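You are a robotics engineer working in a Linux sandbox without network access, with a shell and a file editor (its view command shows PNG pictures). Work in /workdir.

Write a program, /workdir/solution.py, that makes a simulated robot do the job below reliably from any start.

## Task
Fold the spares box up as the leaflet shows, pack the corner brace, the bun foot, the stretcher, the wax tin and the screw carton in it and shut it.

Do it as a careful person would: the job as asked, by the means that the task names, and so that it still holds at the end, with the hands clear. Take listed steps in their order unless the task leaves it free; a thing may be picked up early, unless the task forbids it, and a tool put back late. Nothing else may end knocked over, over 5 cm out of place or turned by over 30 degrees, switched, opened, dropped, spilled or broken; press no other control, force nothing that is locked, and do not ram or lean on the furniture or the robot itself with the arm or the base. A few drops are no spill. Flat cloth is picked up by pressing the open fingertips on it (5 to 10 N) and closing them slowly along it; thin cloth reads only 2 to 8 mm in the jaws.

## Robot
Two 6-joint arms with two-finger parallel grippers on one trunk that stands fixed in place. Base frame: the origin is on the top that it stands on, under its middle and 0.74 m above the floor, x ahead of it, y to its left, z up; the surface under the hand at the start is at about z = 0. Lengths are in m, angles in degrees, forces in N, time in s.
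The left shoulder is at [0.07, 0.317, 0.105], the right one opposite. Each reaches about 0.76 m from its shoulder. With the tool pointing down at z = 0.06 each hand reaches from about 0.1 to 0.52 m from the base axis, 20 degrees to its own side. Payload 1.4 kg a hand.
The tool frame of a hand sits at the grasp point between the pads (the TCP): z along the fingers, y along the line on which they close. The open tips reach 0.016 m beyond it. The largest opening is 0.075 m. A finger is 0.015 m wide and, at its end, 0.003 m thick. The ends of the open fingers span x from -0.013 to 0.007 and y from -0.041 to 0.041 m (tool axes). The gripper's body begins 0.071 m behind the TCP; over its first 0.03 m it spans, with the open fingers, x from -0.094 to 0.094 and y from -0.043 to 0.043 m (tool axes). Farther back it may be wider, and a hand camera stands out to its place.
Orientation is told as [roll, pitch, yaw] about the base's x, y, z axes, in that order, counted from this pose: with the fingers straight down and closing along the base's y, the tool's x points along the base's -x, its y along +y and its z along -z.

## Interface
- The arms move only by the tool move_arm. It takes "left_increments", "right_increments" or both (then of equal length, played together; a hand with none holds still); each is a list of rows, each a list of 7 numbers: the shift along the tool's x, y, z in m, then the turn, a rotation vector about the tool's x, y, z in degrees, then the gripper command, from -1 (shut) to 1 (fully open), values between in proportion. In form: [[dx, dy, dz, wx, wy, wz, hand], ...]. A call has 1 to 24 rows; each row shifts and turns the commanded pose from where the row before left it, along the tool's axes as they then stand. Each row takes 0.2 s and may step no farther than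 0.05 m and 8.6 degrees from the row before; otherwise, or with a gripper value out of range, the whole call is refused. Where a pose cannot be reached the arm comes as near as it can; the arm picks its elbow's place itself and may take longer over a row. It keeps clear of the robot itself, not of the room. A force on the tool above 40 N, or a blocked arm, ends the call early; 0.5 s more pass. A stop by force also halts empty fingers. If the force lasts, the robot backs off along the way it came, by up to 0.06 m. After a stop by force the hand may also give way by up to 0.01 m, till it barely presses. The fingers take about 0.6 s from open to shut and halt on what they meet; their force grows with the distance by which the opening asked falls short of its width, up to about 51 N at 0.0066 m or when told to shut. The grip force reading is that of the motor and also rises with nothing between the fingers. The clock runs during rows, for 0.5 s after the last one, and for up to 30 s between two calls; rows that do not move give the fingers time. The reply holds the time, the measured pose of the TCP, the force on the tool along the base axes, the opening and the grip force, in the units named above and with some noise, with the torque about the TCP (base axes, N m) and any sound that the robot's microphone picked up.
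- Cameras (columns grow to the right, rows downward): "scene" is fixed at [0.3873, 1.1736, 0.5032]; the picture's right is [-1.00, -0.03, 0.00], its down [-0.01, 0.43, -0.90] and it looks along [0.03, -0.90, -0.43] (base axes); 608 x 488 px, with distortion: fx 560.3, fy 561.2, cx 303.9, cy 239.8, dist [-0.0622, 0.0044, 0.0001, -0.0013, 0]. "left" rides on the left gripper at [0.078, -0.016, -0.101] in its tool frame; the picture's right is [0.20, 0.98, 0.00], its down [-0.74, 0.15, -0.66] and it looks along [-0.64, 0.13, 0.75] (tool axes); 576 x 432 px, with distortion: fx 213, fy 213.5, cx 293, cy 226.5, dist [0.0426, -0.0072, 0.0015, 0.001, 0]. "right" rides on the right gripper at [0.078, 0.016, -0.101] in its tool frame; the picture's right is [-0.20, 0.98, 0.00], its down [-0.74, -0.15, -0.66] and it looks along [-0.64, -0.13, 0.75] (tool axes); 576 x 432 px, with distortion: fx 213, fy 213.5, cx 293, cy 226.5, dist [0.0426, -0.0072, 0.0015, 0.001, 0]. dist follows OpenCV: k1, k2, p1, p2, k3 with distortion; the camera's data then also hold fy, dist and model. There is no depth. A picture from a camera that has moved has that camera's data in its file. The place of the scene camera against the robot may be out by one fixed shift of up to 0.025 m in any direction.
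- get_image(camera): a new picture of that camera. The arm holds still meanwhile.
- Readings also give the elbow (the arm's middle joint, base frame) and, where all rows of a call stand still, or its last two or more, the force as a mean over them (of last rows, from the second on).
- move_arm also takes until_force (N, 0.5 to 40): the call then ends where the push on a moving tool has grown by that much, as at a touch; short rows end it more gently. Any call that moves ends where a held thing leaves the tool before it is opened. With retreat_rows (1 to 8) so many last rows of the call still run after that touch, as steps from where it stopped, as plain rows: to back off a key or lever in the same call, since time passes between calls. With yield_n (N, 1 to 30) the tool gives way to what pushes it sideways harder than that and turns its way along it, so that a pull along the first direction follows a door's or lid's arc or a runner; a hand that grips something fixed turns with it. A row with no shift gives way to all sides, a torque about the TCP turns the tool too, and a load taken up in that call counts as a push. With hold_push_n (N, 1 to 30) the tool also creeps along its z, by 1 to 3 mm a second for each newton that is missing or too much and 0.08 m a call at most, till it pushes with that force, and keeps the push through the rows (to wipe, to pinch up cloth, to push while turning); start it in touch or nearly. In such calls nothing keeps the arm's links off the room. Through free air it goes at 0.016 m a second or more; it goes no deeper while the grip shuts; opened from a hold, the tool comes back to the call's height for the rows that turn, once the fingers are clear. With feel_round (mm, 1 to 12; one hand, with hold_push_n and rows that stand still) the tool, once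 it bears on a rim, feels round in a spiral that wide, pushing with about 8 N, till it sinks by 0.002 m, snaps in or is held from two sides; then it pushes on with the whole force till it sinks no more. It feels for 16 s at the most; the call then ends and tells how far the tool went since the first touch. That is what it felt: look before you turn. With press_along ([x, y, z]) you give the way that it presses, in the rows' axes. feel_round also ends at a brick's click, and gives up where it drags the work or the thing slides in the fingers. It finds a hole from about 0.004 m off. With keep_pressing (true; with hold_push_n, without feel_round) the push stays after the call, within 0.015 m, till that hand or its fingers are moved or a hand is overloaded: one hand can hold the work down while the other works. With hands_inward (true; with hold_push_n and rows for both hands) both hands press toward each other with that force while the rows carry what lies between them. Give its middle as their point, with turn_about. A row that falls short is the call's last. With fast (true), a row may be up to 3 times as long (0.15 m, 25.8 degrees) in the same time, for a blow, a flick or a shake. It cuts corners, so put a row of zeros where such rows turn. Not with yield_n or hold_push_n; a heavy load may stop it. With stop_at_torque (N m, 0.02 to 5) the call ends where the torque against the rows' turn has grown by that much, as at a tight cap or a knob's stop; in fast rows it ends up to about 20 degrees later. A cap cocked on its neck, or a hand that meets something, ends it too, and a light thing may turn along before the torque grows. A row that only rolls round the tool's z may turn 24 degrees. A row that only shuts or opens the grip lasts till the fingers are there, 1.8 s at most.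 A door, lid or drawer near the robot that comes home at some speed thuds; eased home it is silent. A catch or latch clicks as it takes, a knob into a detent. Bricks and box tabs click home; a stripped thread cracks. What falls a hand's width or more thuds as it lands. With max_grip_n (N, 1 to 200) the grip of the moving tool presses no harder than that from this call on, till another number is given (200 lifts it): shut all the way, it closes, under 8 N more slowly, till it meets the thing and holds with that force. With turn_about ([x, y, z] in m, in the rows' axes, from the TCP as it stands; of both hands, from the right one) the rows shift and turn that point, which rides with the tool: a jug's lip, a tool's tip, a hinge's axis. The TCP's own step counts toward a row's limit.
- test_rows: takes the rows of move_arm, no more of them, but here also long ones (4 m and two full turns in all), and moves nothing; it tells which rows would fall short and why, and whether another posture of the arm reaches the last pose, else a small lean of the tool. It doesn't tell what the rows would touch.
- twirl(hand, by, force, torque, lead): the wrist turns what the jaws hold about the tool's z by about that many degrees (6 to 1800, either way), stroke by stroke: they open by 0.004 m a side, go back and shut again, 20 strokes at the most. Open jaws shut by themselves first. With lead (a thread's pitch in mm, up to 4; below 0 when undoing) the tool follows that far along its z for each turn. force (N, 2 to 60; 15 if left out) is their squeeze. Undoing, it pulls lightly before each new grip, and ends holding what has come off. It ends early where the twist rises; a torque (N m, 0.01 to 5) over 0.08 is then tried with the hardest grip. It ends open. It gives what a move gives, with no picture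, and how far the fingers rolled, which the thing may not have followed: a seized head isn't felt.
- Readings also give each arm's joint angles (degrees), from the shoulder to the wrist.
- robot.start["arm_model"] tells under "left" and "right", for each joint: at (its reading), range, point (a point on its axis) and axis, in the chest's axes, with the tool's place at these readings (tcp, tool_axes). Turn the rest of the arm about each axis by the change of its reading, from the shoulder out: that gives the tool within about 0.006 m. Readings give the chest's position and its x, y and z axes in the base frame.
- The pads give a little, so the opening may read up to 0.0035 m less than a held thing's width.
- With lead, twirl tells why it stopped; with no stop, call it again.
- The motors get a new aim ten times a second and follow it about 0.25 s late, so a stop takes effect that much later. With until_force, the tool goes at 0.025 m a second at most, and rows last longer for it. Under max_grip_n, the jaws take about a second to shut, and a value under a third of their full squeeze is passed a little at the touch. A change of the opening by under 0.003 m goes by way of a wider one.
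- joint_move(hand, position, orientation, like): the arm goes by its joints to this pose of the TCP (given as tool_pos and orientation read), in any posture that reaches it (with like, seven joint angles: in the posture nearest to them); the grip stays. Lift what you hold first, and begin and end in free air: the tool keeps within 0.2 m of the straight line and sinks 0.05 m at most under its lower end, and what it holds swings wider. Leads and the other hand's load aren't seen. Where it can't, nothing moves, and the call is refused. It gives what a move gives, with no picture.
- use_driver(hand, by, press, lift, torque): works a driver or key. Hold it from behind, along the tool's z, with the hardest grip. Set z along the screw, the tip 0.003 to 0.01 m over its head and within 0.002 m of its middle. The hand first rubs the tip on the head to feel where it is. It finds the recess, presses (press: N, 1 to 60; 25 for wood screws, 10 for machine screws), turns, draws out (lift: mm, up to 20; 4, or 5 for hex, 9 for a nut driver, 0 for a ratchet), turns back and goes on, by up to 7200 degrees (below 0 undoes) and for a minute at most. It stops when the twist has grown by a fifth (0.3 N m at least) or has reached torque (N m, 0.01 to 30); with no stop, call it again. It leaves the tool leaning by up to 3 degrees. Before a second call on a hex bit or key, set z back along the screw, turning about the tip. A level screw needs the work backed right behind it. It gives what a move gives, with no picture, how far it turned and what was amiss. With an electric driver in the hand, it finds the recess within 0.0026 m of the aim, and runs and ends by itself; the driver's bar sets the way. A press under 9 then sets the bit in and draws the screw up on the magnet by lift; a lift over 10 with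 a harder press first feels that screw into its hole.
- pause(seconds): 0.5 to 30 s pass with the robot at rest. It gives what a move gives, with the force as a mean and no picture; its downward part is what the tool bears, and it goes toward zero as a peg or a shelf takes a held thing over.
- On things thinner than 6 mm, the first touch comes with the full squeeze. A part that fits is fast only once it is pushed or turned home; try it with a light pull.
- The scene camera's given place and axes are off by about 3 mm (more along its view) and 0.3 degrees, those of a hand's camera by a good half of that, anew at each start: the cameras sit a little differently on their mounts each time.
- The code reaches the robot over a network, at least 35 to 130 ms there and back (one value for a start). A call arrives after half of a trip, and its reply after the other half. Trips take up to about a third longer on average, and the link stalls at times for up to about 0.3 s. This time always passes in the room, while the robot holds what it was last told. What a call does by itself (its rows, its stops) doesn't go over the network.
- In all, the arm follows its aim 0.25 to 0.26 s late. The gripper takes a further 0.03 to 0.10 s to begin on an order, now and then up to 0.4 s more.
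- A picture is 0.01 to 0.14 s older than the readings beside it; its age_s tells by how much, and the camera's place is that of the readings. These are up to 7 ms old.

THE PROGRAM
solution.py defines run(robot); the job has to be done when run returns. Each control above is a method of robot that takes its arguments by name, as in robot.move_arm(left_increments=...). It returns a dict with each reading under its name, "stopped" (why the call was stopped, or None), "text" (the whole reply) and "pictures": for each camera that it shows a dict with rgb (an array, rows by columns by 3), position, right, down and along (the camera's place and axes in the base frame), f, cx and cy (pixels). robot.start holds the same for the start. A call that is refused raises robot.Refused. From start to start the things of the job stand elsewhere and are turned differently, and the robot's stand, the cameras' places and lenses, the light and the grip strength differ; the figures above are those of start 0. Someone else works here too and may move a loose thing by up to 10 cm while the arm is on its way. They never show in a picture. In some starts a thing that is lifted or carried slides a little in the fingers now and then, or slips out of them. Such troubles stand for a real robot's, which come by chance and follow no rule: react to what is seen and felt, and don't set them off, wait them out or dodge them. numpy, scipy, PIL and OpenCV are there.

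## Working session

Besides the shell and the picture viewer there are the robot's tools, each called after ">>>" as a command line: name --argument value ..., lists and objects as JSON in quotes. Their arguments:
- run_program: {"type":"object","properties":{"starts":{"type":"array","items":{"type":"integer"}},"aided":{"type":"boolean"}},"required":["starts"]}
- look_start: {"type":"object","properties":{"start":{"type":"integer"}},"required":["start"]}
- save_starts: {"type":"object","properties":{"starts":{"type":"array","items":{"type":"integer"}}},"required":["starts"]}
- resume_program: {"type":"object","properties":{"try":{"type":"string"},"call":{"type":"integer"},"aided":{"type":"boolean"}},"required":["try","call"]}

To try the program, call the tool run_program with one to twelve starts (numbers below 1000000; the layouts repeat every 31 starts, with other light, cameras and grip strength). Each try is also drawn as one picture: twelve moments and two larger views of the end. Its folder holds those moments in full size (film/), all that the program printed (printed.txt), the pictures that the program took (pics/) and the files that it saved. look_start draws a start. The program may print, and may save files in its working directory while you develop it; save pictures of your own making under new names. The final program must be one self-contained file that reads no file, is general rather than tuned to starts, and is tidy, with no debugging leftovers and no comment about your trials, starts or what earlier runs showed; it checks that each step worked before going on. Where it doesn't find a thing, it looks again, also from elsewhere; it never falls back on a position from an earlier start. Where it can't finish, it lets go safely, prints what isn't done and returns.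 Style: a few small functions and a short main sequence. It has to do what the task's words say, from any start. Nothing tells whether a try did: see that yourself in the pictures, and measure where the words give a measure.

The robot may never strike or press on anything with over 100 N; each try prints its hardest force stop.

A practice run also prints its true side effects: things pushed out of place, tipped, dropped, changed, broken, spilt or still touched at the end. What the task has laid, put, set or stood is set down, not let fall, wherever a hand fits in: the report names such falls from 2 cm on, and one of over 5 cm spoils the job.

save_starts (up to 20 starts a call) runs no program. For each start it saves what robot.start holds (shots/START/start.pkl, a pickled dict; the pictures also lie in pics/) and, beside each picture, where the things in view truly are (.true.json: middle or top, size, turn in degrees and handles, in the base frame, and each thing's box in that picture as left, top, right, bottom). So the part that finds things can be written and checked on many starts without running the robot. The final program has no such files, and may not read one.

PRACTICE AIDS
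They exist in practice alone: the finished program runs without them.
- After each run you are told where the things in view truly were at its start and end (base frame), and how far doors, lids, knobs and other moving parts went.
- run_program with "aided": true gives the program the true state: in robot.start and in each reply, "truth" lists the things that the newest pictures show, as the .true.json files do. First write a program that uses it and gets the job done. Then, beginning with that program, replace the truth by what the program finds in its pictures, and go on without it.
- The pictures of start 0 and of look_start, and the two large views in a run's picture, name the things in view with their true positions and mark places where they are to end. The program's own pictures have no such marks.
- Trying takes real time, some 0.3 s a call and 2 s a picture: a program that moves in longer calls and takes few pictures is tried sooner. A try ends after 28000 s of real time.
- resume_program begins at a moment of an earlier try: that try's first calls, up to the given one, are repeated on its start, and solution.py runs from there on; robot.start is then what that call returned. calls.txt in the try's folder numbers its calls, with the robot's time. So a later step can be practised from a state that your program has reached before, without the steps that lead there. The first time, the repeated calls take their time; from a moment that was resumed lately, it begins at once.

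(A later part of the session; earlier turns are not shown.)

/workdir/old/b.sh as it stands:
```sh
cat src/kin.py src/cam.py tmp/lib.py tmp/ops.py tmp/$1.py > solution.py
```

>>> run_program --starts '[0,5,7]' --aided true

```text
start 0: the program ran to its end; ended at 905 s after 381 calls; force stops 2, the hardest at 40 N; side effects: tape measure was pushed out of place; spares inner is still touched; spares lid is still touched; spares flap is still touched; spares right dust is still touched; picture: runs/077_start0/film.png
truly, at the start (base frame, m): spares box middle [0.322, 0.347, 0.002], turned 147.0 degrees; corner brace middle [0.435, 0.632, 0.016], turned -178.0 degrees; spares box inside top [0.321, 0.346, 0.003], turned 147.0 degrees; bun foot middle [0.523, 0.565, 0.014], turned -6.0 degrees; stretcher middle [0.657, 0.497, 0.011], turned -155.0 degrees; wax tin middle [0.284, -0.018, 0.011], turned -149.0 degrees; screw carton middle [0.14, -0.204, 0.013], turned -78.0 degrees; spares box right front ear middle [0.275, 0.509, 0.002], turned to -0.0 degrees (shut 90.0, open 0.0); spares box right side middle [0.215, 0.417, 0.002], turned to 0.0 degrees (shut 90.0, open 0.0); spares box right back ear middle [0.156, 0.325, 0.002], turned to 0.0 degrees (shut 90.0, open 0.0); tape measure middle [0.198, -0.071, 0.019], turned -49.0 degrees; spares box front wall middle [0.382, 0.439, 0.002], turned to -0.0 degrees (shut 90.0, open 0.0); spares box wall top middle [0.397, 0.463, 0.002], turned to -0.0 degrees (shut 90.0, open 0.0); spares box inner wall middle [0.413, 0.487, 0.002], turned to -0.0 degrees (shut 90.0, open 0.0); spares box back wall middle [0.262, 0.255, 0.002], turned to -0.0 degrees (shut 90.0, open 0.0); spares box right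 lid wing middle [0.105, 0.229, 0.002], turned to 0.0 degrees (shut 90.0, open 0.0)
truly, at the end (base frame, m): spares box middle [0.213, 0.01, 0.041], turned 176.0 degrees; corner brace middle [0.435, 0.632, 0.016], turned -178.0 degrees; spares box inside top [0.213, 0.008, 0.042], turned 176.0 degrees; bun foot middle [0.52, 0.57, 0.014], turned -3.0 degrees; stretcher middle [0.656, 0.547, 0.011], turned 155.0 degrees; wax tin middle [0.343, -0.11, 0.011], turned 75.0 degrees; spares box inner wall middle [0.23, 0.05, 0.131], turned to -43.7 degrees (shut 90.0, open 0.0); spares box wall top middle [0.225, 0.051, 0.104], turned to -3.8 degrees (shut 90.0, open 0.0); spares box front wall middle [0.224, 0.072, 0.083], turned to 117.6 degrees (shut 90.0, open 0.0); spares box right front ear middle [0.116, 0.06, 0.099], turned to 156.0 degrees (shut 90.0, open 0.0); spares box right side middle [0.1, 0.012, 0.078], turned to 51.8 degrees (shut 90.0, open 0.0); spares box right back ear middle [0.116, -0.07, 0.068], turned to 94.2 degrees (shut 90.0, open 0.0); spares box left front ear middle [0.329, 0.046, 0.067], turned to 155.2 degrees (shut 90.0, open 0.0); spares box left side middle [0.332, -0.004, 0.042], turned to 51.5 degrees (shut 90.0, open 0.0); spares box back wall middle [0.203, -0.096, 0.018], turned to 19.8 degrees (shut 90.0, open 0.0); spares box left back ear middle [0.303, -0.083, 0.04], turned to 93.3 degrees (shut 90.0, open 0.0)
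truly, parts that move: spares box right front ear turns from 90 (shut) to 0 (open) degrees: -0 at the start, -0.6 to 156 on the way, 156 at the end; spares box right side turns from 90 (shut) to 0 (open) degrees: 0 at the start, 0 to 129.5 on the way, 51.8 at the end; spares box right back ear turns from 90 (shut) to 0 (open) degrees: 0 at the start, 0 to 166.1 on the way, 94.2 at the end; spares box front wall turns from 90 (shut) to 0 (open) degrees: -0 at the start, -0.2 to 117.6 on the way, 117.6 at the end; spares box wall top turns from 90 (shut) to 0 (open) degrees: -0 at the start, -3.8 to 9 on the way, -3.8 at the end; spares box inner wall turns from 90 (shut) to 0 (open) degrees: -0 at the start, -43.7 to 86 on the way, -43.7 at the end; spares box back wall turns from 90 (shut) to 0 (open) degrees: -0 at the start, -3.6 to 19.8 on the way, 19.8 at the end; spares box right lid wing turns from 90 (shut) to 0 (open) degrees: 0 at the start, 0 to 0.3 on the way, 0.3 at the end
|0@0 |1@63 (left,0,0,180) <box 97 err[0. 5.] 0.6 s0.31> LS=2/0.6 Trying again: the left side stands at only 2 degrees.
(left,0,0,180) LS=69/71.1 |2@127 <wax tin 132 err[4. 1.] 0 s0.52 t0> pick WT:r s0 l0 w50 CARRY[198. 210.   6.]->[189. 209.   6.] |3@155 (left,15,12,0) Trying again: the left arm fell short (stopped in row 2 (left hand): the force on the tool passed its limit at 40 N (the readings are from after the stop)).
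(left,15,12,0) Trying again: the left arm fell short (stopped in row 3 (left hand): the force on the tool passed its limit at 40 N (the readings are from after the stop)).
(left,0,12,0) RS=73/72.5 |4@211 ((30,-245,125,25),25,0,-90) LFE=76/78.4 |5@227 ((30,-245,100,25),0,0,90) RFE=78/78.4 |6@243 ((30,-245,100,25),0,-12,-90) LBE=88/85.2 Trying again: the left back ear stands at only 85 degrees.
((30,-245,125,25),0,0,-90) LBE=94/89.8 |7@276 CARRY[207. 214.   4.]->[210. 203.   2.] ((30,-245,125,25),25,12,90) RBE=92/90.3 |8@305 (left,35,12,0) IW=44/47.3 ((30,-245,125,25),) Trying again: the inner wall didn't roll in.
<box 362 err[-47. 120.] 32.6 s0.13> Trying again: there is no clear way.
<box 366 err[-74.  12.] 25.1 s0.12> ((50,-262,135,35),) Trying again: there is no clear way.
<box 373 err[-22.  28.] -106.1 s0.11> Trying again: there is no clear way.
!376 ['the right upper arm leant on something, up to 9 N']
<box 377 err[ -6. -10.] 2.2 s0.22> Trying again: there is no clear way.
!378 ['the right upper arm leant on something, up to 9 N']
!380 ['the right upper arm leant on something, up to 8 N']
<box 381 err[ -0. -10.] 2.0 s0.16> FAILED lock the front wall there is no clear way

start 5: the program ran to its end; ended at 660 s after 275 calls; force stops 0; side effects: tape measure was pushed out of place; spares is still touched; spares inner is still touched; spares right back ear is still touched; picture: runs/077_start5/film.png
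truly, at the start (base frame, m): spares box middle [0.321, 0.313, 0.002], turned 120.0 degrees; corner brace middle [0.631, 0.477, 0.016], turned 44.0 degrees; spares box inside top [0.319, 0.312, 0.003], turned 120.0 degrees; bun foot middle [0.488, 0.634, 0.014], turned -130.0 degrees; stretcher middle [0.572, 0.569, 0.011], turned 3.0 degrees; wax tin middle [0.384, -0.161, 0.011], turned 164.0 degrees; screw carton middle [0.275, 0.039, 0.013], turned 22.0 degrees; spares box right side middle [0.258, 0.423, 0.002], turned to 0.0 degrees (shut 90.0, open 0.0); spares box right back ear middle [0.163, 0.369, 0.002], turned to 0.0 degrees (shut 90.0, open 0.0); spares box right front ear middle [0.353, 0.478, 0.002], turned to -0.0 degrees (shut 90.0, open 0.0); tape measure middle [0.198, -0.071, 0.019], turned -49.0 degrees; spares box right lid wing middle [0.074, 0.306, 0.002], turned to 0.0 degrees (shut 90.0, open 0.0); spares box back wall middle [0.226, 0.259, 0.002], turned to -0.0 degrees (shut 90.0, open 0.0); spares box front wall middle [0.416, 0.368, 0.002], turned to -0.0 degrees (shut 90.0, open 0.0); spares box wall top middle [0.441, 0.382, 0.002], turned to -0.0 degrees (shut 90.0, open 0.0); spares box lid middle [0.135, 0.207, 0.002], turned to 0.0 degrees (shut 90.0, open 0.0)
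truly, at the end (base frame, m): spares box middle [0.07, -0.015, 0.02], turned 120.0 degrees; corner brace middle [0.631, 0.477, 0.016], turned 44.0 degrees; spares box inside top [0.069, -0.016, 0.022], turned 120.0 degrees; bun foot middle [0.488, 0.634, 0.014], turned -130.0 degrees; stretcher middle [0.572, 0.569, 0.011], turned 3.0 degrees; wax tin middle [0.384, -0.161, 0.011], turned 164.0 degrees; screw carton middle [0.335, -0.071, 0.013], turned -49.0 degrees; spares box inner wall middle [0.131, 0.007, 0.102], turned to -30.5 degrees (shut 90.0, open 0.0); spares box wall top middle [0.127, 0.009, 0.074], turned to -2.0 degrees (shut 90.0, open 0.0); spares box right front ear middle [0.07, 0.096, 0.068], turned to 143.7 degrees (shut 90.0, open 0.0); spares box front wall middle [0.136, 0.019, 0.048], turned to 111.5 degrees (shut 90.0, open 0.0); spares box right side middle [0.013, 0.082, 0.057], turned to 55.6 degrees (shut 90.0, open 0.0); spares box right back ear middle [-0.031, 0.053, 0.055], turned to 172.0 degrees (shut 90.0, open 0.0); spares box left front ear middle [0.169, -0.08, 0.039], turned to 150.6 degrees (shut 90.0, open 0.0); spares box left side middle [0.127, -0.116, 0.027], turned to 59.3 degrees (shut 90.0, open 0.0); spares box back wall middle [-0.025, -0.069, 0.015], turned to 4.4 degrees (shut 90.0, open 0.0)
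truly, parts that move: spares box right side turns from 90 (shut) to 0 (open) degrees: 0 at the start, 0 to 129.8 on the way, 55.6 at the end; spares box right back ear turns from 90 (shut) to 0 (open) degrees: 0 at the start, 0 to 172 on the way, 172 at the end; spares box right front ear turns from 90 (shut) to 0 (open) degrees: -0 at the start, -0 to 143.7 on the way, 143.7 at the end; spares box right lid wing turns from 90 (shut) to 0 (open) degrees: 0 at the start, 0 to 0.2 on the way, 0.2 at the end; spares box back wall turns from 90 (shut) to 0 (open) degrees: -0 at the start, -3 to 8.8 on the way, 4.4 at the end; spares box front wall turns from 90 (shut) to 0 (open) degrees: -0 at the start, -0.6 to 111.5 on the way, 111.5 at the end; spares box wall top turns from 90 (shut) to 0 (open) degrees: -0 at the start, -3.3 to 8.5 on the way, -2 at the end; spares box lid turns from 90 (shut) to 0 (open) degrees: 0 at the start, -0.1 to 2.3 on the way, 0.6 at the end
|0@0 |1@65 (left,0,0,180) LS=69/71.0 |2@91 pick SC:l s0 l0 w40 CARRY[202. 212.   6.]->[199. 208.   5.] |3@116 (left,15,12,0) RS=72/72.8 |4@140 ((30,-245,125,25),25,0,-90) LFE=79/78.2 |5@156 ((30,-245,100,25),0,0,90) RFE=78/77.6 |6@172 ((30,-245,100,25),0,-12,-90) LBE=87/85.7 |7@183 ((30,-245,125,25),25,12,90) RBE=94/91.1 |8@200 (left,35,12,0) IW=45/49.8 ((30,-245,125,25),) Trying again: the inner wall didn't roll in.
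<box 259 err[-44. 120.] 32.7 s0.12> Trying again: there is no clear way.
<box 263 err[-55. 178.] -11.4 s0.07> Trying again: there is no clear way.
<box 267 err[-15.  61.] 13.5 s0.10> Trying again: there is no clear way.
<box 271 err[  7. -13.] 0.8 s0.33> Trying again: there is no clear way.
<box 275 err[  6. -22.] 1.6 s0.32> FAILED lock the front wall there is no clear way

start 7: the program ran to its end; ended at 742 s after 308 calls; force stops 0; side effects: tape measure was pushed out of place; tape measure is still touched; spares is still touched; spares inner is still touched; spares right back ear is still touched; spares does not stay where it was left; picture: runs/077_start7/film.png
truly, at the start (base frame, m): spares box middle [0.272, 0.232, 0.002], turned 137.0 degrees; corner brace middle [0.436, 0.483, 0.016], turned -46.0 degrees; spares box inside top [0.27, 0.231, 0.003], turned 137.0 degrees; bun foot middle [0.519, 0.321, 0.014], turned -175.0 degrees; stretcher middle [0.592, 0.538, 0.011], turned -115.0 degrees; wax tin middle [0.362, -0.236, 0.011], turned 0.0 degrees; screw carton middle [0.283, -0.177, 0.013], turned -105.0 degrees; spares box right front ear middle [0.253, 0.399, 0.002], turned to -0.0 degrees (shut 90.0, open 0.0); tape measure middle [0.128, -0.141, 0.019], turned -49.0 degrees; spares box left lid wing middle [0.209, -0.007, 0.002], turned to 0.0 degrees (shut 90.0, open 0.0); spares box right side middle [0.178, 0.319, 0.002], turned to 0.0 degrees (shut 90.0, open 0.0); leaflet middle [0.513, 0.01, 0.133], turned -135.0 degrees; spares box inner wall middle [0.385, 0.354, 0.002], turned to -0.0 degrees (shut 90.0, open 0.0); spares box wall top middle [0.366, 0.334, 0.002], turned to -0.0 degrees (shut 90.0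, open 0.0); spares box left back ear middle [0.29, 0.066, 0.002], turned to 0.0 degrees (shut 90.0, open 0.0); spares box front wall middle [0.346, 0.312, 0.002], turned to -0.0 degrees (shut 90.0, open 0.0)
truly, at the end (base frame, m): spares box middle [0.113, 0.001, 0.04], turned 120.0 degrees; corner brace middle [0.444, 0.535, 0.016], turned -50.0 degrees; spares box inside top [0.111, 0.0, 0.041], turned 120.0 degrees; bun foot middle [0.517, 0.563, 0.014], turned -83.0 degrees; stretcher middle [0.592, 0.538, 0.011], turned -115.0 degrees; wax tin middle [0.362, -0.236, 0.011], turned 0.0 degrees; screw carton middle [0.283, -0.177, 0.013], turned -105.0 degrees; spares box inner wall middle [0.164, 0.02, 0.147], turned to -12.3 degrees (shut 90.0, open 0.0); spares box wall top middle [0.168, 0.025, 0.119], turned to 1.2 degrees (shut 90.0, open 0.0); spares box right front ear middle [0.128, 0.101, 0.107], turned to 92.3 degrees (shut 90.0, open 0.0); spares box front wall middle [0.176, 0.032, 0.093], turned to 91.3 degrees (shut 90.0, open 0.0); spares box right side middle [0.051, 0.091, 0.073], turned to 67.5 degrees (shut 90.0, open 0.0); spares box left front ear middle [0.202, -0.037, 0.082], turned to 109.3 degrees (shut 90.0, open 0.0); spares box right back ear middle [0.01, 0.052, 0.058], turned to 147.0 degrees (shut 90.0, open 0.0); spares box left side middle [0.157, -0.092, 0.055], turned to 90.0 degrees (shut 90.0, open 0.0); spares box left back ear middle [0.076, -0.104, 0.03], turned to 89.6 degrees (shut 90.0, open 0.0)
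truly, parts that move: spares box right front ear turns from 90 (shut) to 0 (open) degrees: -0 at the start, -0.2 to 136.6 on the way, 92.3 at the end; spares box left lid wing turns from 90 (shut) to 0 (open) degrees: 0 at the start, 0 to 0.3 on the way, 0.3 at the end; spares box right side turns from 90 (shut) to 0 (open) degrees: 0 at the start, 0 to 129.6 on the way, 67.5 at the end; spares box inner wall turns from 90 (shut) to 0 (open) degrees: -0 at the start, -12.3 to 92.3 on the way, -12.3 at the end; spares box wall top turns from 90 (shut) to 0 (open) degrees: -0 at the start, -2.1 to 8.7 on the way, 1.2 at the end; spares box left back ear turns from 90 (shut) to 0 (open) degrees: 0 at the start, -0.6 to 164.1 on the way, 89.6 at the end; spares box front wall turns from 90 (shut) to 0 (open) degrees: -0 at the start, -0.2 to 93.5 on the way, 91.3 at the end; spares box back wall turns from 90 (shut) to 0 (open) degrees: -0 at the start, -2.7 to 18.3 on the way, 18.3 at the end
|0@0 |1@63 (left,0,-10,180) LS=74/72.4 |2@92 pick CB:l s0 l0 w36 pick BF:l s0 l0 w50 CARRY[207. 212.   7.]->[204. 204.   7.] |3@134 (left,0,22,0) RS=74/72.4 |4@161 ((30,-245,125,25),25,0,-90) LFE=79/78.8 |5@177 ((30,-245,125,25),0,0,90) RFE=80/77.4 |6@188 ((30,-245,125,25),0,-12,-90) LBE=88/86.2 Trying again: the left back ear stands at only 86 degrees.
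((30,-245,125,25),0,0,-90) LBE=92/89.7 |7@221 ((30,-245,125,25),25,0,90) RBE=94/91.0 |8@233 (left,35,12,0) IW=43/48.0 ((30,-245,125,25),) Trying again: the inner wall didn't roll in.
<box 292 err[-40. 119.] 30.8 s0.12> Trying again: there is no clear way.
<box 296 err[-71. 169.] -7.1 s0.07> Trying again: there is no clear way.
<box 300 err[ 7. 21.] -1.0 s0.16> Trying again: there is no clear way.
<box 304 err[  7. -13.] -0.4 s0.27> Trying again: there is no clear way.
<box 308 err[  7. -14.] 0.4 s0.27> FAILED lock the front wall there is no clear way
```

```bash
cd /workdir && ls && wc -l src/* && cat b.sh && cat src/10_geometry.py src/20_card.py
```

```text
b.sh
last.sh
mont.py
old
pics
runs
shots
solution.py
src
start0
tmp
  180 src/10_geometry.py
   59 src/20_card.py
  117 src/30_room.py
  172 src/40_arms.py
  324 src/50_see.py
  128 src/55_look.py
  152 src/60_stage.py
  269 src/70_fold.py
  155 src/80_pack.py
   93 src/90_main.py
 1649 total
# b.sh CHEAT UNTIL [RUN STEP] : development build;  b.sh final
if [ "$1" = final ]; then cat src/*.py > solution.py; exit; fi
cat src/*.py tmp/debug.py > solution.py
echo "CHEAT=$1; UNTIL=$2; RESUME=None" >> solution.py
if [ -n "$3" ]; then r=$(basename $(ls -d runs/$3*|head -1)); echo "RESUME=('$r',$4)" >> solution.py; python3 -c "import pickle; print('$r call',pickle.load(open('runs/$r/state$4.pkl','rb'))['n'])"; fi
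"""Folds the spares box, packs the five spares in it and shuts it.

Lengths are in mm, angles in degrees and forces in N. Poses are 4 x 4 matrices, and most
helpers also take stacks of them. A hand's pose is that of the point between its fingertips.
"""
import re
from collections import namedtuple
from contextlib import suppress
from itertools import product

import cv2
import numpy as np
from numpy.linalg import inv, norm
from scipy.spatial import cKDTree
from scipy.spatial.transform import Rotation

LEFT, RIGHT = "left", "right"
OTHER = {LEFT: RIGHT, RIGHT: LEFT}


class Snag(Exception):
    """A step didn't go as planned."""


# ---------------------------------------------------------------- geometry

X, Y, Z = np.eye(3)
DOWN = np.diag([-1.0, 1, -1, 1])


def sin(degrees):
    return np.sin(np.radians(degrees))


def cos(degrees):
    return np.cos(np.radians(degrees))


def atan(y, x):
    return np.degrees(np.arctan2(y, x))


def dot(a, b):
    return (a * b).sum(-1)


def vector(*parts):
    return np.stack(np.broadcast_arrays(*parts), -1).astype(float)


def grid(*axes):
    """Every combination of the values, one array for each axis."""
    return [a.ravel() for a in np.meshgrid(*axes, indexing="ij")]


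def shift(x=0, y=0, z=0):
    p = vector(x, y, z)
    T = np.tile(np.eye(4), p.shape[:-1] + (1, 1))
    T[..., :3, 3] = p
    return T


def spin(axis, degrees):
    K = np.zeros((4, 4))
    K[:3, :3] = [[0, -axis[2], axis[1]], [axis[2], 0, -axis[0]], [-axis[1], axis[0], 0]]
    degrees = np.asarray(degrees, float)[..., None, None]
    return np.eye(4) + sin(degrees) * K + (1 - cos(degrees)) * (K @ K)


def flat(x, y, heading):
    return shift(x, y) @ spin(Z, heading)


def place(T):
    return T[..., :3, 3]


def heading(T):
    return atan(T[..., 1, 0], T[..., 0, 0])


def apply(T, points):
    """Rows of points, given in the frame T, in the frame that T is given in."""
    return np.asarray(points, float) @ np.swapaxes(T[..., :3, :3], -1, -2) + T[..., None, :3, 3]


def rotation(T):
    return Rotation.from_matrix(T[..., :3, :3]).as_rotvec(degrees=True)


def motion(move, turn):
    T = shift(*move)
    T[:3, :3] = Rotation.from_rotvec(turn, degrees=True).as_matrix()
    return T


def between(A, B, part):
    change = inv(A) @ B
    return A @ motion(place(change) * part, rotation(change) * part)


def rows_needed(A, B, length, angle):
    change = inv(A) @ B
    return int(max(norm(place(change)) / length, norm(rotation(change)) / angle)) + 1


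def to_segment(points, a, b):
    along = np.clip(dot(points - a, b - a) / dot(b - a, b - a), 0, 1)
    return norm(points - a - along[..., None] * (b - a), axis=-1)


def along_outline(corners, spacing):
    """Evenly spaced points on a closed outline, its direction there and the number of each one's side."""
    corners = np.array(corners, float)
    found = []
    for side, (a, b) in enumerate(zip(corners, np.roll(corners, -1, 0))):
        count = int(norm(b - a) / spacing + 0.5)
        found += [(a + (b - a) * (k + 0.5) / count, (b - a) / norm(b - a), side) for k in range(count)]
    return [np.array(column) for column in zip(*found)]


# ---------------------------------------------------------------- the arms' kinematics

FOOT = {LEFT: vector(60, 300, 0), RIGHT: vector(60, -300, 0)}
STAND = {hand: shift(*foot) for hand, foot in FOOT.items()}  # refined from pictures
UPPER, FORE, WRIST, CRANK = 264, 252.3, 73.9, 13.76
JOINTS = [(shift(z=105), Z, 0), (shift(20), Y, 0), (shift(z=UPPER), Y, -CRANK),
          (shift(z=FORE), Y, CRANK), (shift(z=WRIST), -X, 0), (shift(), Z, 0)]
TIP, TCP = shift(44, 0, 184.4), shift(z=-18)
JOINT_RANGE = np.array([[-148, -88, 24, -88, -88, -118], [148, 118, 175, 88, 88, 118]])
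STIFFNESS = np.radians([80e3, 80e3, 80e3, 10e3, 10e3, 10e3])
WEIGHTS = [(1, 132, 14.4), (2, 126, 9.6), (3, 37, 4.6), (4, 0, 3.9), (5, 80, 6.9)]  # link, place along it, weight
FLEX, BACKLASH = np.array([0, 3, 3, 23, 23, 0]) * 1e-5, 0.15


def links(hand, q):
    """The frames of the six links and of the fingertips at these joint angles."""
    frames = [STAND[hand]]
    for k, (offset, axis, zero) in enumerate(JOINTS):
        frames.append(frames[-1] @ offset @ spin(axis, q[..., k] + zero))
    return frames[1:] + [frames[-1] @ TIP]


def joints(hand, T):
    """The joint angles for a hand's pose; out of reach, the elbow's is out of its range."""
    T = inv(STAND[hand]) @ T
    wrist = place(T @ inv(TIP)) - 105 * Z
    azimuth = atan(wrist[..., 1], wrist[..., 0])
    out, side = vector(cos(azimuth), sin(azimuth), 0), vector(-sin(azimuth), cos(azimuth), 0)
    x, z = T[..., :3, 0], T[..., :3, 2]
    yaw = np.degrees(np.arcsin(np.clip(dot(z, side), -1, 1)))
    pitch = atan(dot(z, out), z[..., 2]) % 360
    r, h = dot(wrist, out) - 20 - WRIST * sin(pitch), wrist[..., 2] - WRIST * cos(pitch)
    stretch = (r * r + h * h - UPPER ** 2 - FORE ** 2) / (2 * UPPER * FORE)
    bend = np.degrees(np.arccos(np.clip(stretch, -1, 1)))
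    shoulder = atan(r, h) - atan(FORE * sin(bend), UPPER + FORE * cos(bend))
    elbow = bend + CRANK - 100 * np.maximum(stretch - 1, 0)
    level = vector(cos(azimuth) * cos(pitch), sin(azimuth) * cos(pitch), -sin(pitch))
    roll = atan(dot(np.cross(level, x), z), dot(level, x))
    return vector(azimuth, shoulder, elbow, pitch - shoulder - bend - CRANK, yaw, roll)


def give(hand, q, load):
    """How far the soft joints give way when the hand exerts a force and a moment, in its own axes."""
    frames = links(hand, q)
    force, moment = (dot(frames[-1][..., :3, :3], load[..., None, k:k + 3]) for k in (0, 3))
    return torques(frames, force, place(frames[-1]), moment) / STIFFNESS


def sag(hand, q):
    """How far the joints hang under the arm's weight without their readings showing it."""
    frames = links(hand, q)
    load = sum(torques(frames, -weight * Z, place(frames[link] @ shift(z=z))) * (np.arange(6) <= link) for link, z, weight in WEIGHTS)
    return load * FLEX + BACKLASH * np.tanh(load / 100)


def torques(frames, force, point, moment=0):
    return vector(*(dot(T[..., :3, :3] @ axis, np.cross(point - place(T), force) + moment) for T, (_, axis, _) in zip(frames, JOINTS)))


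# ---------------------------------------------------------------- the box
# Its frame lies under the middle of its floor, with x toward its left side and y toward its front.

Panel = namedtuple("Panel", "parent crease corners")
CARD, WALL = 3, 53


def panel(parent, corners):
    """A panel whose outline starts and ends on its crease. The crease's frame has y pointing into it."""
    corners = np.array(corners, float)
    middle, (dx, dy) = (corners[0] + corners[-1]) / 2, corners[0] - corners[-1]
    if (corners.mean(0) - middle) @ (-dy, dx) < 0:
        return panel(parent, corners[::-1])
    return Panel(parent, flat(*middle, atan(dy, dx)), np.c_[corners, np.zeros(len(corners))])


def blank():
    def mirrored(*half):
        return [*half, *((-x, y) for x, y in half[::-1])]

    panels = {"floor": panel(None, mirrored((101.5, -84.2), (101.5, 84.2))),
              "front wall": panel("floor", mirrored((100, 84.2), (100, 135.1))),
              "wall top": panel("front wall", mirrored((99, 135.1), (99, 141.8))),
              "inner wall": panel("wall top", mirrored((98.5, 141.8), (96.2, 191.3))),
              "back wall": panel("floor", mirrored((100, -84.2), (100, -135.1))),
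              "lid": panel("back wall", mirrored((97, -135.1), (97, -292.3))),
              "flap": panel("lid", mirrored((92, -292.3), (81.2, -336.1)))}
    side = np.array([(101.5, -80.7), (152.7, -80.7), (152.7, 80.7), (101.5, 80.7)])
    ear = np.array([(150.7, 80.7), (150.7, 120.6), (140.7, 140.9), (103.7, 140.9), (103.7, 80.7)])
    wing = np.array([(97, -140), (113, -147), (126, -163), (140.2, -187), (140.2, -270), (97, -287)])
    for name, way in (("left", 1), ("right", -1)):
        panels[name + " side"] = panel("floor", side * (way, 1))
        panels[name + " front ear"] = panel(name + " side", ear * (way, 1))
        panels[name + " back ear"] = panel(name + " side", np.minimum(ear, (151, 139.4)) * (way, -1))
        panels[name + " wing"] = panel("lid", wing * (way, 1))
    return panels


PANELS = blank()


def hinge(angle):
    """Folding by an angle, in the crease's frame."""
    return shift(z=CARD / 2) @ spin(X, angle) @ shift(z=-CARD / 2)


def folded(name, angles):
    """How a panel has moved from its place in the flat blank."""
    parent, crease, _ = PANELS[name]
    if parent is None:
        return shift()
    return folded(parent, angles) @ crease @ hinge(angles.get(name, 0)) @ inv(crease)


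def rim(angles, spacing=20):
    """Points all along the panels' edges, in the box's frame."""
    return np.vstack([apply(folded(name, angles), along_outline(p.corners, spacing)[0]) for name, p in PANELS.items()])
```

```bash
cd /workdir && cat src/30_room.py src/40_arms.py
```

```text
# ---------------------------------------------------------------- what stands on the bench

Solid = namedtuple("Solid", "colour size rounding corners")


def prism(colour, outline, height):
    corners = np.array([(x * way, y, z) for x, y in outline for way in (1, -1) for z in (0, height)], float)
    return Solid(colour, np.ptp(corners, axis=0), 0, corners)


def disc(colour, *rings):
    angles = np.arange(0, 360, 30)
    corners = np.vstack([vector(r * cos(angles), r * sin(angles), z) for r, z in rings])
    return Solid(colour, np.ptp(corners, axis=0), max(rings)[0], corners)


SOLIDS = {"stretcher": prism("wood", [(80, -10.5), (80, 10.5)], 21),
          "corner brace": prism("wood", [(42, -18), (7, 18)], 31),
          "screw carton": prism("carton", [(31, -20), (31, 20)], 26),
          "bun foot": disc("wood", (18, 0), (26, 8), (26, 14), (17, 28)),
          "wax tin": disc("yellow", (26, 0), (26, 21)),
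          "tape measure": prism("green", [(35, -35), (35, 35)], 38)}
LEAFLET, LEAFLET_SLOPE = np.array([420, 297, 150]), 62.6
BENCH = flat(60, 300, -49)  # x runs across the bench, from its front edge to the wall
BENCH_DEPTH = 640

# Balls that cover a hand (x, y, z, radius, jaw that they ride on) and its arm (link, x, z, radius).
FINGER_BALLS = [(x, y * jaw, z, r, jaw) for jaw in (1, -1) for x, y, z, r in
                [(0, 1, -4, 4), (-5, 3, -18, 6), (0, 6, -35, 7), (-25, 6, -35, 7), (-3, 11, -62, 11), (-48, 11, -62, 11)]]
HAND_BALLS = np.array(FINGER_BALLS + [(x, y, -100, 17, 0) for x in (-8, -44, -80) for y in (-30, 30)]
                      + [(-44, 0, -145, 32, 0), (-44, 0, -184, 35, 0), (30, 0, -138, 14, 0), (78, 16, -119, 20, 0)], float)
ARM_BALLS = [(3, -40, 74, 36), (3, 0, 0, 40), (2, -15, 190, 35), (2, -30, 130, 35), (2, -45, 70, 35), (2, -30, 5, 65),
             (1, 0, 180, 45), (1, 0, 100, 45)]
RADII = np.r_[HAND_BALLS[:, 3], [ball[3] for ball in ARM_BALLS]]


def to_block(points, T, size, rounding=0):
    """Distance from a block whose middle is at T."""
    beyond = np.abs((points - place(T)) @ T[:3, :3]) - size / 2 + (rounding, rounding, 0)
    across = norm(np.maximum(beyond[..., :2], 0), axis=-1) + np.minimum(beyond[..., :2].max(-1), 0) - rounding
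    above = beyond[..., 2]
    return np.hypot(np.maximum(across, 0), np.maximum(above, 0)) + np.minimum(np.maximum(across, above), 0)


def to_solid(points, name, T):
    if name == "leaflet":
        return to_block(points, T @ spin(X, LEAFLET_SLOPE) @ shift(0, LEAFLET[1] / 2, -LEAFLET[2] / 2), LEAFLET)
    solid = SOLIDS[name]
    return to_block(points, T @ shift(z=solid.size[2] / 2), solid.size, solid.rounding)


def to_mast(points):
    return np.minimum(to_segment(points, 0 * Z, 50 * Z) - 50, to_segment(points, 50 * Z, vector(-50, 0, 500)) - 28)


def balls(hand, q, width):
    """Where the balls that cover the hand and its arm are."""
    frames = links(hand, q)
    local = HAND_BALLS[:, :3] + np.multiply.outer(np.multiply(width, 0.5), HAND_BALLS[:, 4:] * Y)
    arm = [apply(frames[link], [(x, 0, z)]) for link, x, z, _ in ARM_BALLS]
    return np.concatenate([apply(frames[-1], local * (1, -1 if hand == LEFT else 1, 1))] + arm, axis=-2)


def own_room(hand, q, width):
    """Room that an arm has to its joints' limits, to itself and to the mast, at these readings of its joints."""
    centres, count = as_read(hand, balls(hand, q, width)), len(HAND_BALLS)
    shoulder, elbow = (as_read(hand, place(T)[..., None, :]) for T in links(hand, q)[1:3])
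    itself = np.minimum(to_segment(centres, FOOT[hand], FOOT[hand] + 105 * Z) - 65, to_segment(centres, shoulder, elbow) - 52)
    limits = 3 * np.minimum(q - JOINT_RANGE[0], JOINT_RANGE[1] - q)
    return np.min([limits.min(-1), (itself - RADII)[..., :count].min(-1), (to_mast(centres) - RADII).min(-1) - 6], axis=0)


def as_read(hand, points):
    """Where the robot, which keeps its parts apart by its readings, believes points of an arm to be."""
    return apply(shift(*FOOT[hand]) @ inv(STAND[hand]), points)


def gap_between(centres, others):
    radii = RADII + 5 + 10 * (np.arange(len(RADII)) >= len(HAND_BALLS))
    return (norm(centres[..., :, None, :] - others[..., None, :, :], axis=-1) - radii[:, None] - radii).min((-1, -2))


class Scene:
    """What is known of the box and the other things."""

    def __init__(self):
        self.box, self.angles, self.places = None, {}, {}

    def distance(self, points, ignoring=()):
        """Distance of points from all that isn't named."""
        found = [to_solid(points, name, T) for name, T in self.places.items() if name not in ignoring]
        if self.box is not None and "box" not in ignoring:
            found.append(cKDTree(apply(self.box, rim(self.angles, 8))).query(points, distance_upper_bound=60)[0] - CARD)
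        return np.min(found + [to_mast(points), BENCH_DEPTH - (points - place(BENCH)) @ BENCH[:3, 0]], axis=0)

    def room(self, centres, ignoring=()):
        """Room around an arm's balls; the fingers may touch the bench if that is named."""
        first = len(FINGER_BALLS) if "bench" in ignoring else 0
        return np.minimum((self.distance(centres, ignoring) - RADII).min(-1), (centres[..., 2] - RADII)[..., first:].min(-1))


def route(start, goal, room, wanted, spread):
    """Points on a way from start to goal, by a detour if need be, where room(points) is as wanted or as at the ends."""
    part = np.linspace(0, 1, 20)[:, None]
    random = np.random.default_rng(0)
    ends = room(np.array([start, goal])) - 2
    for scale, share in ((0, 1), (0.3, 1), (0.7, 1), (1.2, 1), (0.5, 0.5), (1, 0.5), (1.5, 0.5), (1.5, 0.4)):
        aside = random.normal(size=(2, 120 if scale else 1, 1, len(start))) * spread * scale
        corners = [start, 0.8 * start + 0.2 * goal + aside[0], 0.2 * start + 0.8 * goal + (aside[0] + aside[1]) / 2, goal]
        ways = np.concatenate([a + (b - a) * part for a, b in zip(corners, corners[1:])], axis=1)
        needed = np.minimum(*(end + 10 * norm((ways - p) / spread, axis=-1) for end, p in zip(ends, (start, goal))))
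        clear = ways[(room(ways) >= np.minimum(needed, wanted * share)).all(1)]
        if len(clear):
            return min(clear, key=lambda way: norm(np.diff(way, axis=0) / spread, axis=1).sum())
    raise Snag("there is no clear way")


# ---------------------------------------------------------------- moving the arms

Step = namedtuple("Step", "pose width load", defaults=[np.zeros(6)])
PARKED = {LEFT: np.array([70.0, -3, 78, 70, 0, 0]), RIGHT: np.array([32.0, -20, 85, 75, 0, 0])}
FULL_GRIP = 200


class Slipped(Snag):
    """What the hand held has left it."""


def exerting(T, width, *pushes, moment=(0, 0, 0)):
    """A step that exerts a moment and forces, each given with the point where it acts."""
    force = sum((np.array(f, float) for f, _ in pushes), np.zeros(3))
    moment = sum((np.cross(p - place(T), f) for f, p in pushes), np.array(moment, float))
    return Step(T, width, np.r_[force @ T[:3, :3], moment @ T[:3, :3]])


def moved(T, steps):
    return [step._replace(pose=T @ step.pose) for step in steps]


def bearable(hand, q, bent):
    """How many times as far the joints could give way before the robot takes its arm to be blocked."""
    behind = norm(place(links(hand, q + bent)[-1]) - place(links(hand, q)[-1]), axis=-1)
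    return 1 / np.maximum(behind / 106, np.abs(bent).max(-1) / 14 + 0.01)


class Arms:
    """Moves the hands by true poses, and has them push by aiming beyond what they touch."""

    def __init__(self, robot):
        self.robot, self.reply = robot, robot.start
        self.error = {hand: np.zeros(6) for hand in FOOT}
        self.command = {hand: self.read(hand) for hand in FOOT}
        self.step = {hand: Step(self.pose(hand), self.width(hand)) for hand in FOOT}
        self.rests, self.heard = dict.fromkeys(FOOT, 0), ""

    def read(self, hand):
        T = shift(*np.multiply(self.reply[hand + "_tool_pos"], 1000))
        T[:3, :3] = Rotation.from_euler("xyz", self.reply[hand + "_orientation"], degrees=True).as_matrix()
        return STAND[hand] @ shift(*-FOOT[hand]) @ T @ DOWN

    def angles(self, hand):
        q = joints(hand, self.read(hand) @ inv(TCP))
        return q + sag(hand, q) + self.error[hand]

    def pose(self, hand):
        return links(hand, self.angles(hand))[-1]

    def width(self, hand):
        return self.reply[hand + "_width"] * 1000

    def correct(self, hand, stand, error):
        """Take note of where the arm truly stands and how far its joints are from their readings."""
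        q = joints(hand, self.step[hand].pose) + error - self.error[hand]
        self.command[hand], STAND[hand] = stand @ inv(STAND[hand]) @ self.command[hand], stand
        self.error[hand], self.step[hand] = error, self.step[hand]._replace(pose=links(hand, q)[-1])

    def aim(self, hand, step):
        q = joints(hand, step.pose)
        bent = give(hand, q, step.load)
        q = q + bent * min(bearable(hand, q, bent), 1) - sag(hand, q) - self.error[hand]
        return links(hand, np.clip(q, *JOINT_RANGE))[-1] @ TCP

    def send(self, hand, aims, carrying, options):
        """Go through pairs of a commanded pose and an opening, a row for each unless it is too far."""
        while aims:
            poses, rows, goals = [self.command[hand]], [], []
            while len(rows) < 24 and sum(goals) < len(aims):
                T, width = aims[sum(goals)]
                count = rows_needed(poses[-1], T, 46, 8)
                poses.append(between(poses[-1], T, 1 / count))
                change = inv(poses[-2]) @ poses[-1]
                rows.append(np.r_[place(change) / 1000, rotation(change), np.clip(width / 37.5 - 1, -1, 1)].tolist())
                goals.append(count == 1)
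            self.reply = self.robot.move_arm(**{hand + "_increments": rows}, **options)
            self.heard += " ".join(re.findall("heard:.*", self.reply["text"]))
            early = re.search(r"(?:out of reach|stopped in).*?row (\d+)", self.reply["text"])
            done = min(int(early[1]), len(rows)) if early else len(rows)
            self.command[hand], aims = poses[done], aims[max(sum(goals[:done]), 1):]
            if early or self.reply["stopped"]:
                self.interrupted(hand, carrying)

    def interrupted(self, hand, carrying):
        """Give up the move, unless it was only card that eased off the fingers."""
        why, other = self.reply["stopped"] or "out of reach", OTHER[hand]
        for each in FOOT if self.reply["stopped"] else [hand]:
            if self.reply["stopped"] or not self.step[hand].load.any():
                self.command[each] = between(self.read(each), self.command[each], 0.07)
            self.rests[each] = 0
        if "held thing" in why and not carrying:
            if self.step[other].load.any():
                self.move(other, self.step[other])
            return
        self.step[hand] = Step(self.pose(hand), self.step[hand].width)
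        if "held thing" in why:
            raise Slipped("it slipped from the fingers")
        raise Snag(f"the {hand} arm fell short ({why.split(';')[0]})")

    def settle(self, hand):
        """With the hand at rest in free air, its reading tells where a stop has left the commanded pose."""
        self.rests[hand] += 1
        self.command[hand] = between(self.command[hand], self.read(hand), 1 / self.rests[hand])

    def move(self, hand, *steps, pace=20, rows=1, hold=0, grip=None, carrying=False):
        """Go straight from step to step, by at most pace mm a row, and stay at the last for hold rows."""
        aims = []
        for step in steps:
            last, self.step[hand] = self.step[hand], step
            count = max(rows, rows_needed(last.pose, step.pose, pace, 7.5))
            for part in np.arange(1, count + 1) / count:
                width, load = (a + (b - a) * part for a, b in zip(last[1:], step[1:]))
                aims.append((self.aim(hand, Step(between(last.pose, step.pose, part), width, load)), width))
        self.send(hand, aims + aims[-1:] * hold, carrying, {"max_grip_n": grip} if grip else {})

    def set_jaws(self, hand, width, grip=FULL_GRIP):
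        self.move(hand, self.step[hand]._replace(width=width), grip=grip)
        return self.width(hand)


def free_room(job, hand, q, width, ignoring=()):
    """Room around an arm at these joint angles, with the other one where it is."""
    arms, other = job.arms, OTHER[hand]
    centres, read = balls(hand, q, width), q - arms.error[hand]
    aimed = balls(other, joints(other, arms.command[other] @ inv(TCP)), arms.width(other))
    return np.min([own_room(hand, read, width), job.scene.room(centres, ignoring),
                   gap_between(centres, balls(other, arms.angles(other), arms.width(other))) + 5,
                   gap_between(as_read(hand, balls(hand, read, width)), as_read(other, aimed))], axis=0)


def travel(job, hand, T, width, cargo=None):
    """Take a hand through free air to a pose; cargo is the corners of what it holds, in its frame."""
    def room(q):
        found = free_room(job, hand, q, max(width, job.arms.width(hand)))
        if cargo is None:
            return found
        corners = apply(links(hand, q)[-1], cargo)
        return np.minimum(found, np.minimum(job.scene.distance(corners), corners[..., 2]).min(-1))

    if job.arms.step[hand].load.any():
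        here = Step(job.arms.pose(hand), job.arms.step[hand].width)
        job.arms.move(hand, here, *moved(shift(z=22), [here]), rows=5)
    way = route(joints(hand, job.arms.step[hand].pose), joints(hand, T), room, 28, np.array([15, 20, 25, 20, 15, 25]))
    gone = np.r_[0, np.cumsum(norm(np.diff(way, axis=0) * (1.2, 1.2, 1, 1, 0.8, 0.6), axis=1))]
    marks = np.linspace(0, gone[-1], int(gone[-1] / (4.5 if cargo is None else 3)) + 2)[1:]
    poses = links(hand, vector(*(np.interp(marks, gone, column) for column in way.T)))[-1]
    job.arms.move(hand, *(Step(pose, width) for pose in poses), pace=46, hold=2, carrying=cargo is not None)
    job.arms.settle(hand)


def park(job, hand):
    if norm(job.arms.angles(hand) - PARKED[hand]) > 8:
        travel(job, hand, links(hand, PARKED[hand])[-1], 0)


def let_go(job):
    """Ease off both hands, open them a little and lift them clear."""
    arms = job.arms
    for hand in FOOT:
        with suppress(Snag):
            arms.move(hand, Step(arms.pose(hand), arms.step[hand].width), rows=5)
    for hand in FOOT:
        T = arms.pose(hand)
        if T[2, 3] < 70:
            with suppress(Snag):
                width = arms.set_jaws(hand, min(75, arms.width(hand) + 20))
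                ups = np.r_[shift(z=80 - T[2, 3]) @ T @ spin(Y, -np.arange(0, 30, 5)), T @ shift(z=[-60, -25])]
                room = free_room(job, hand, joints(hand, ups), width, ["box"])
                arms.move(hand, Step(ups[np.argmax(np.minimum(room, 5))], width), pace=8)
```

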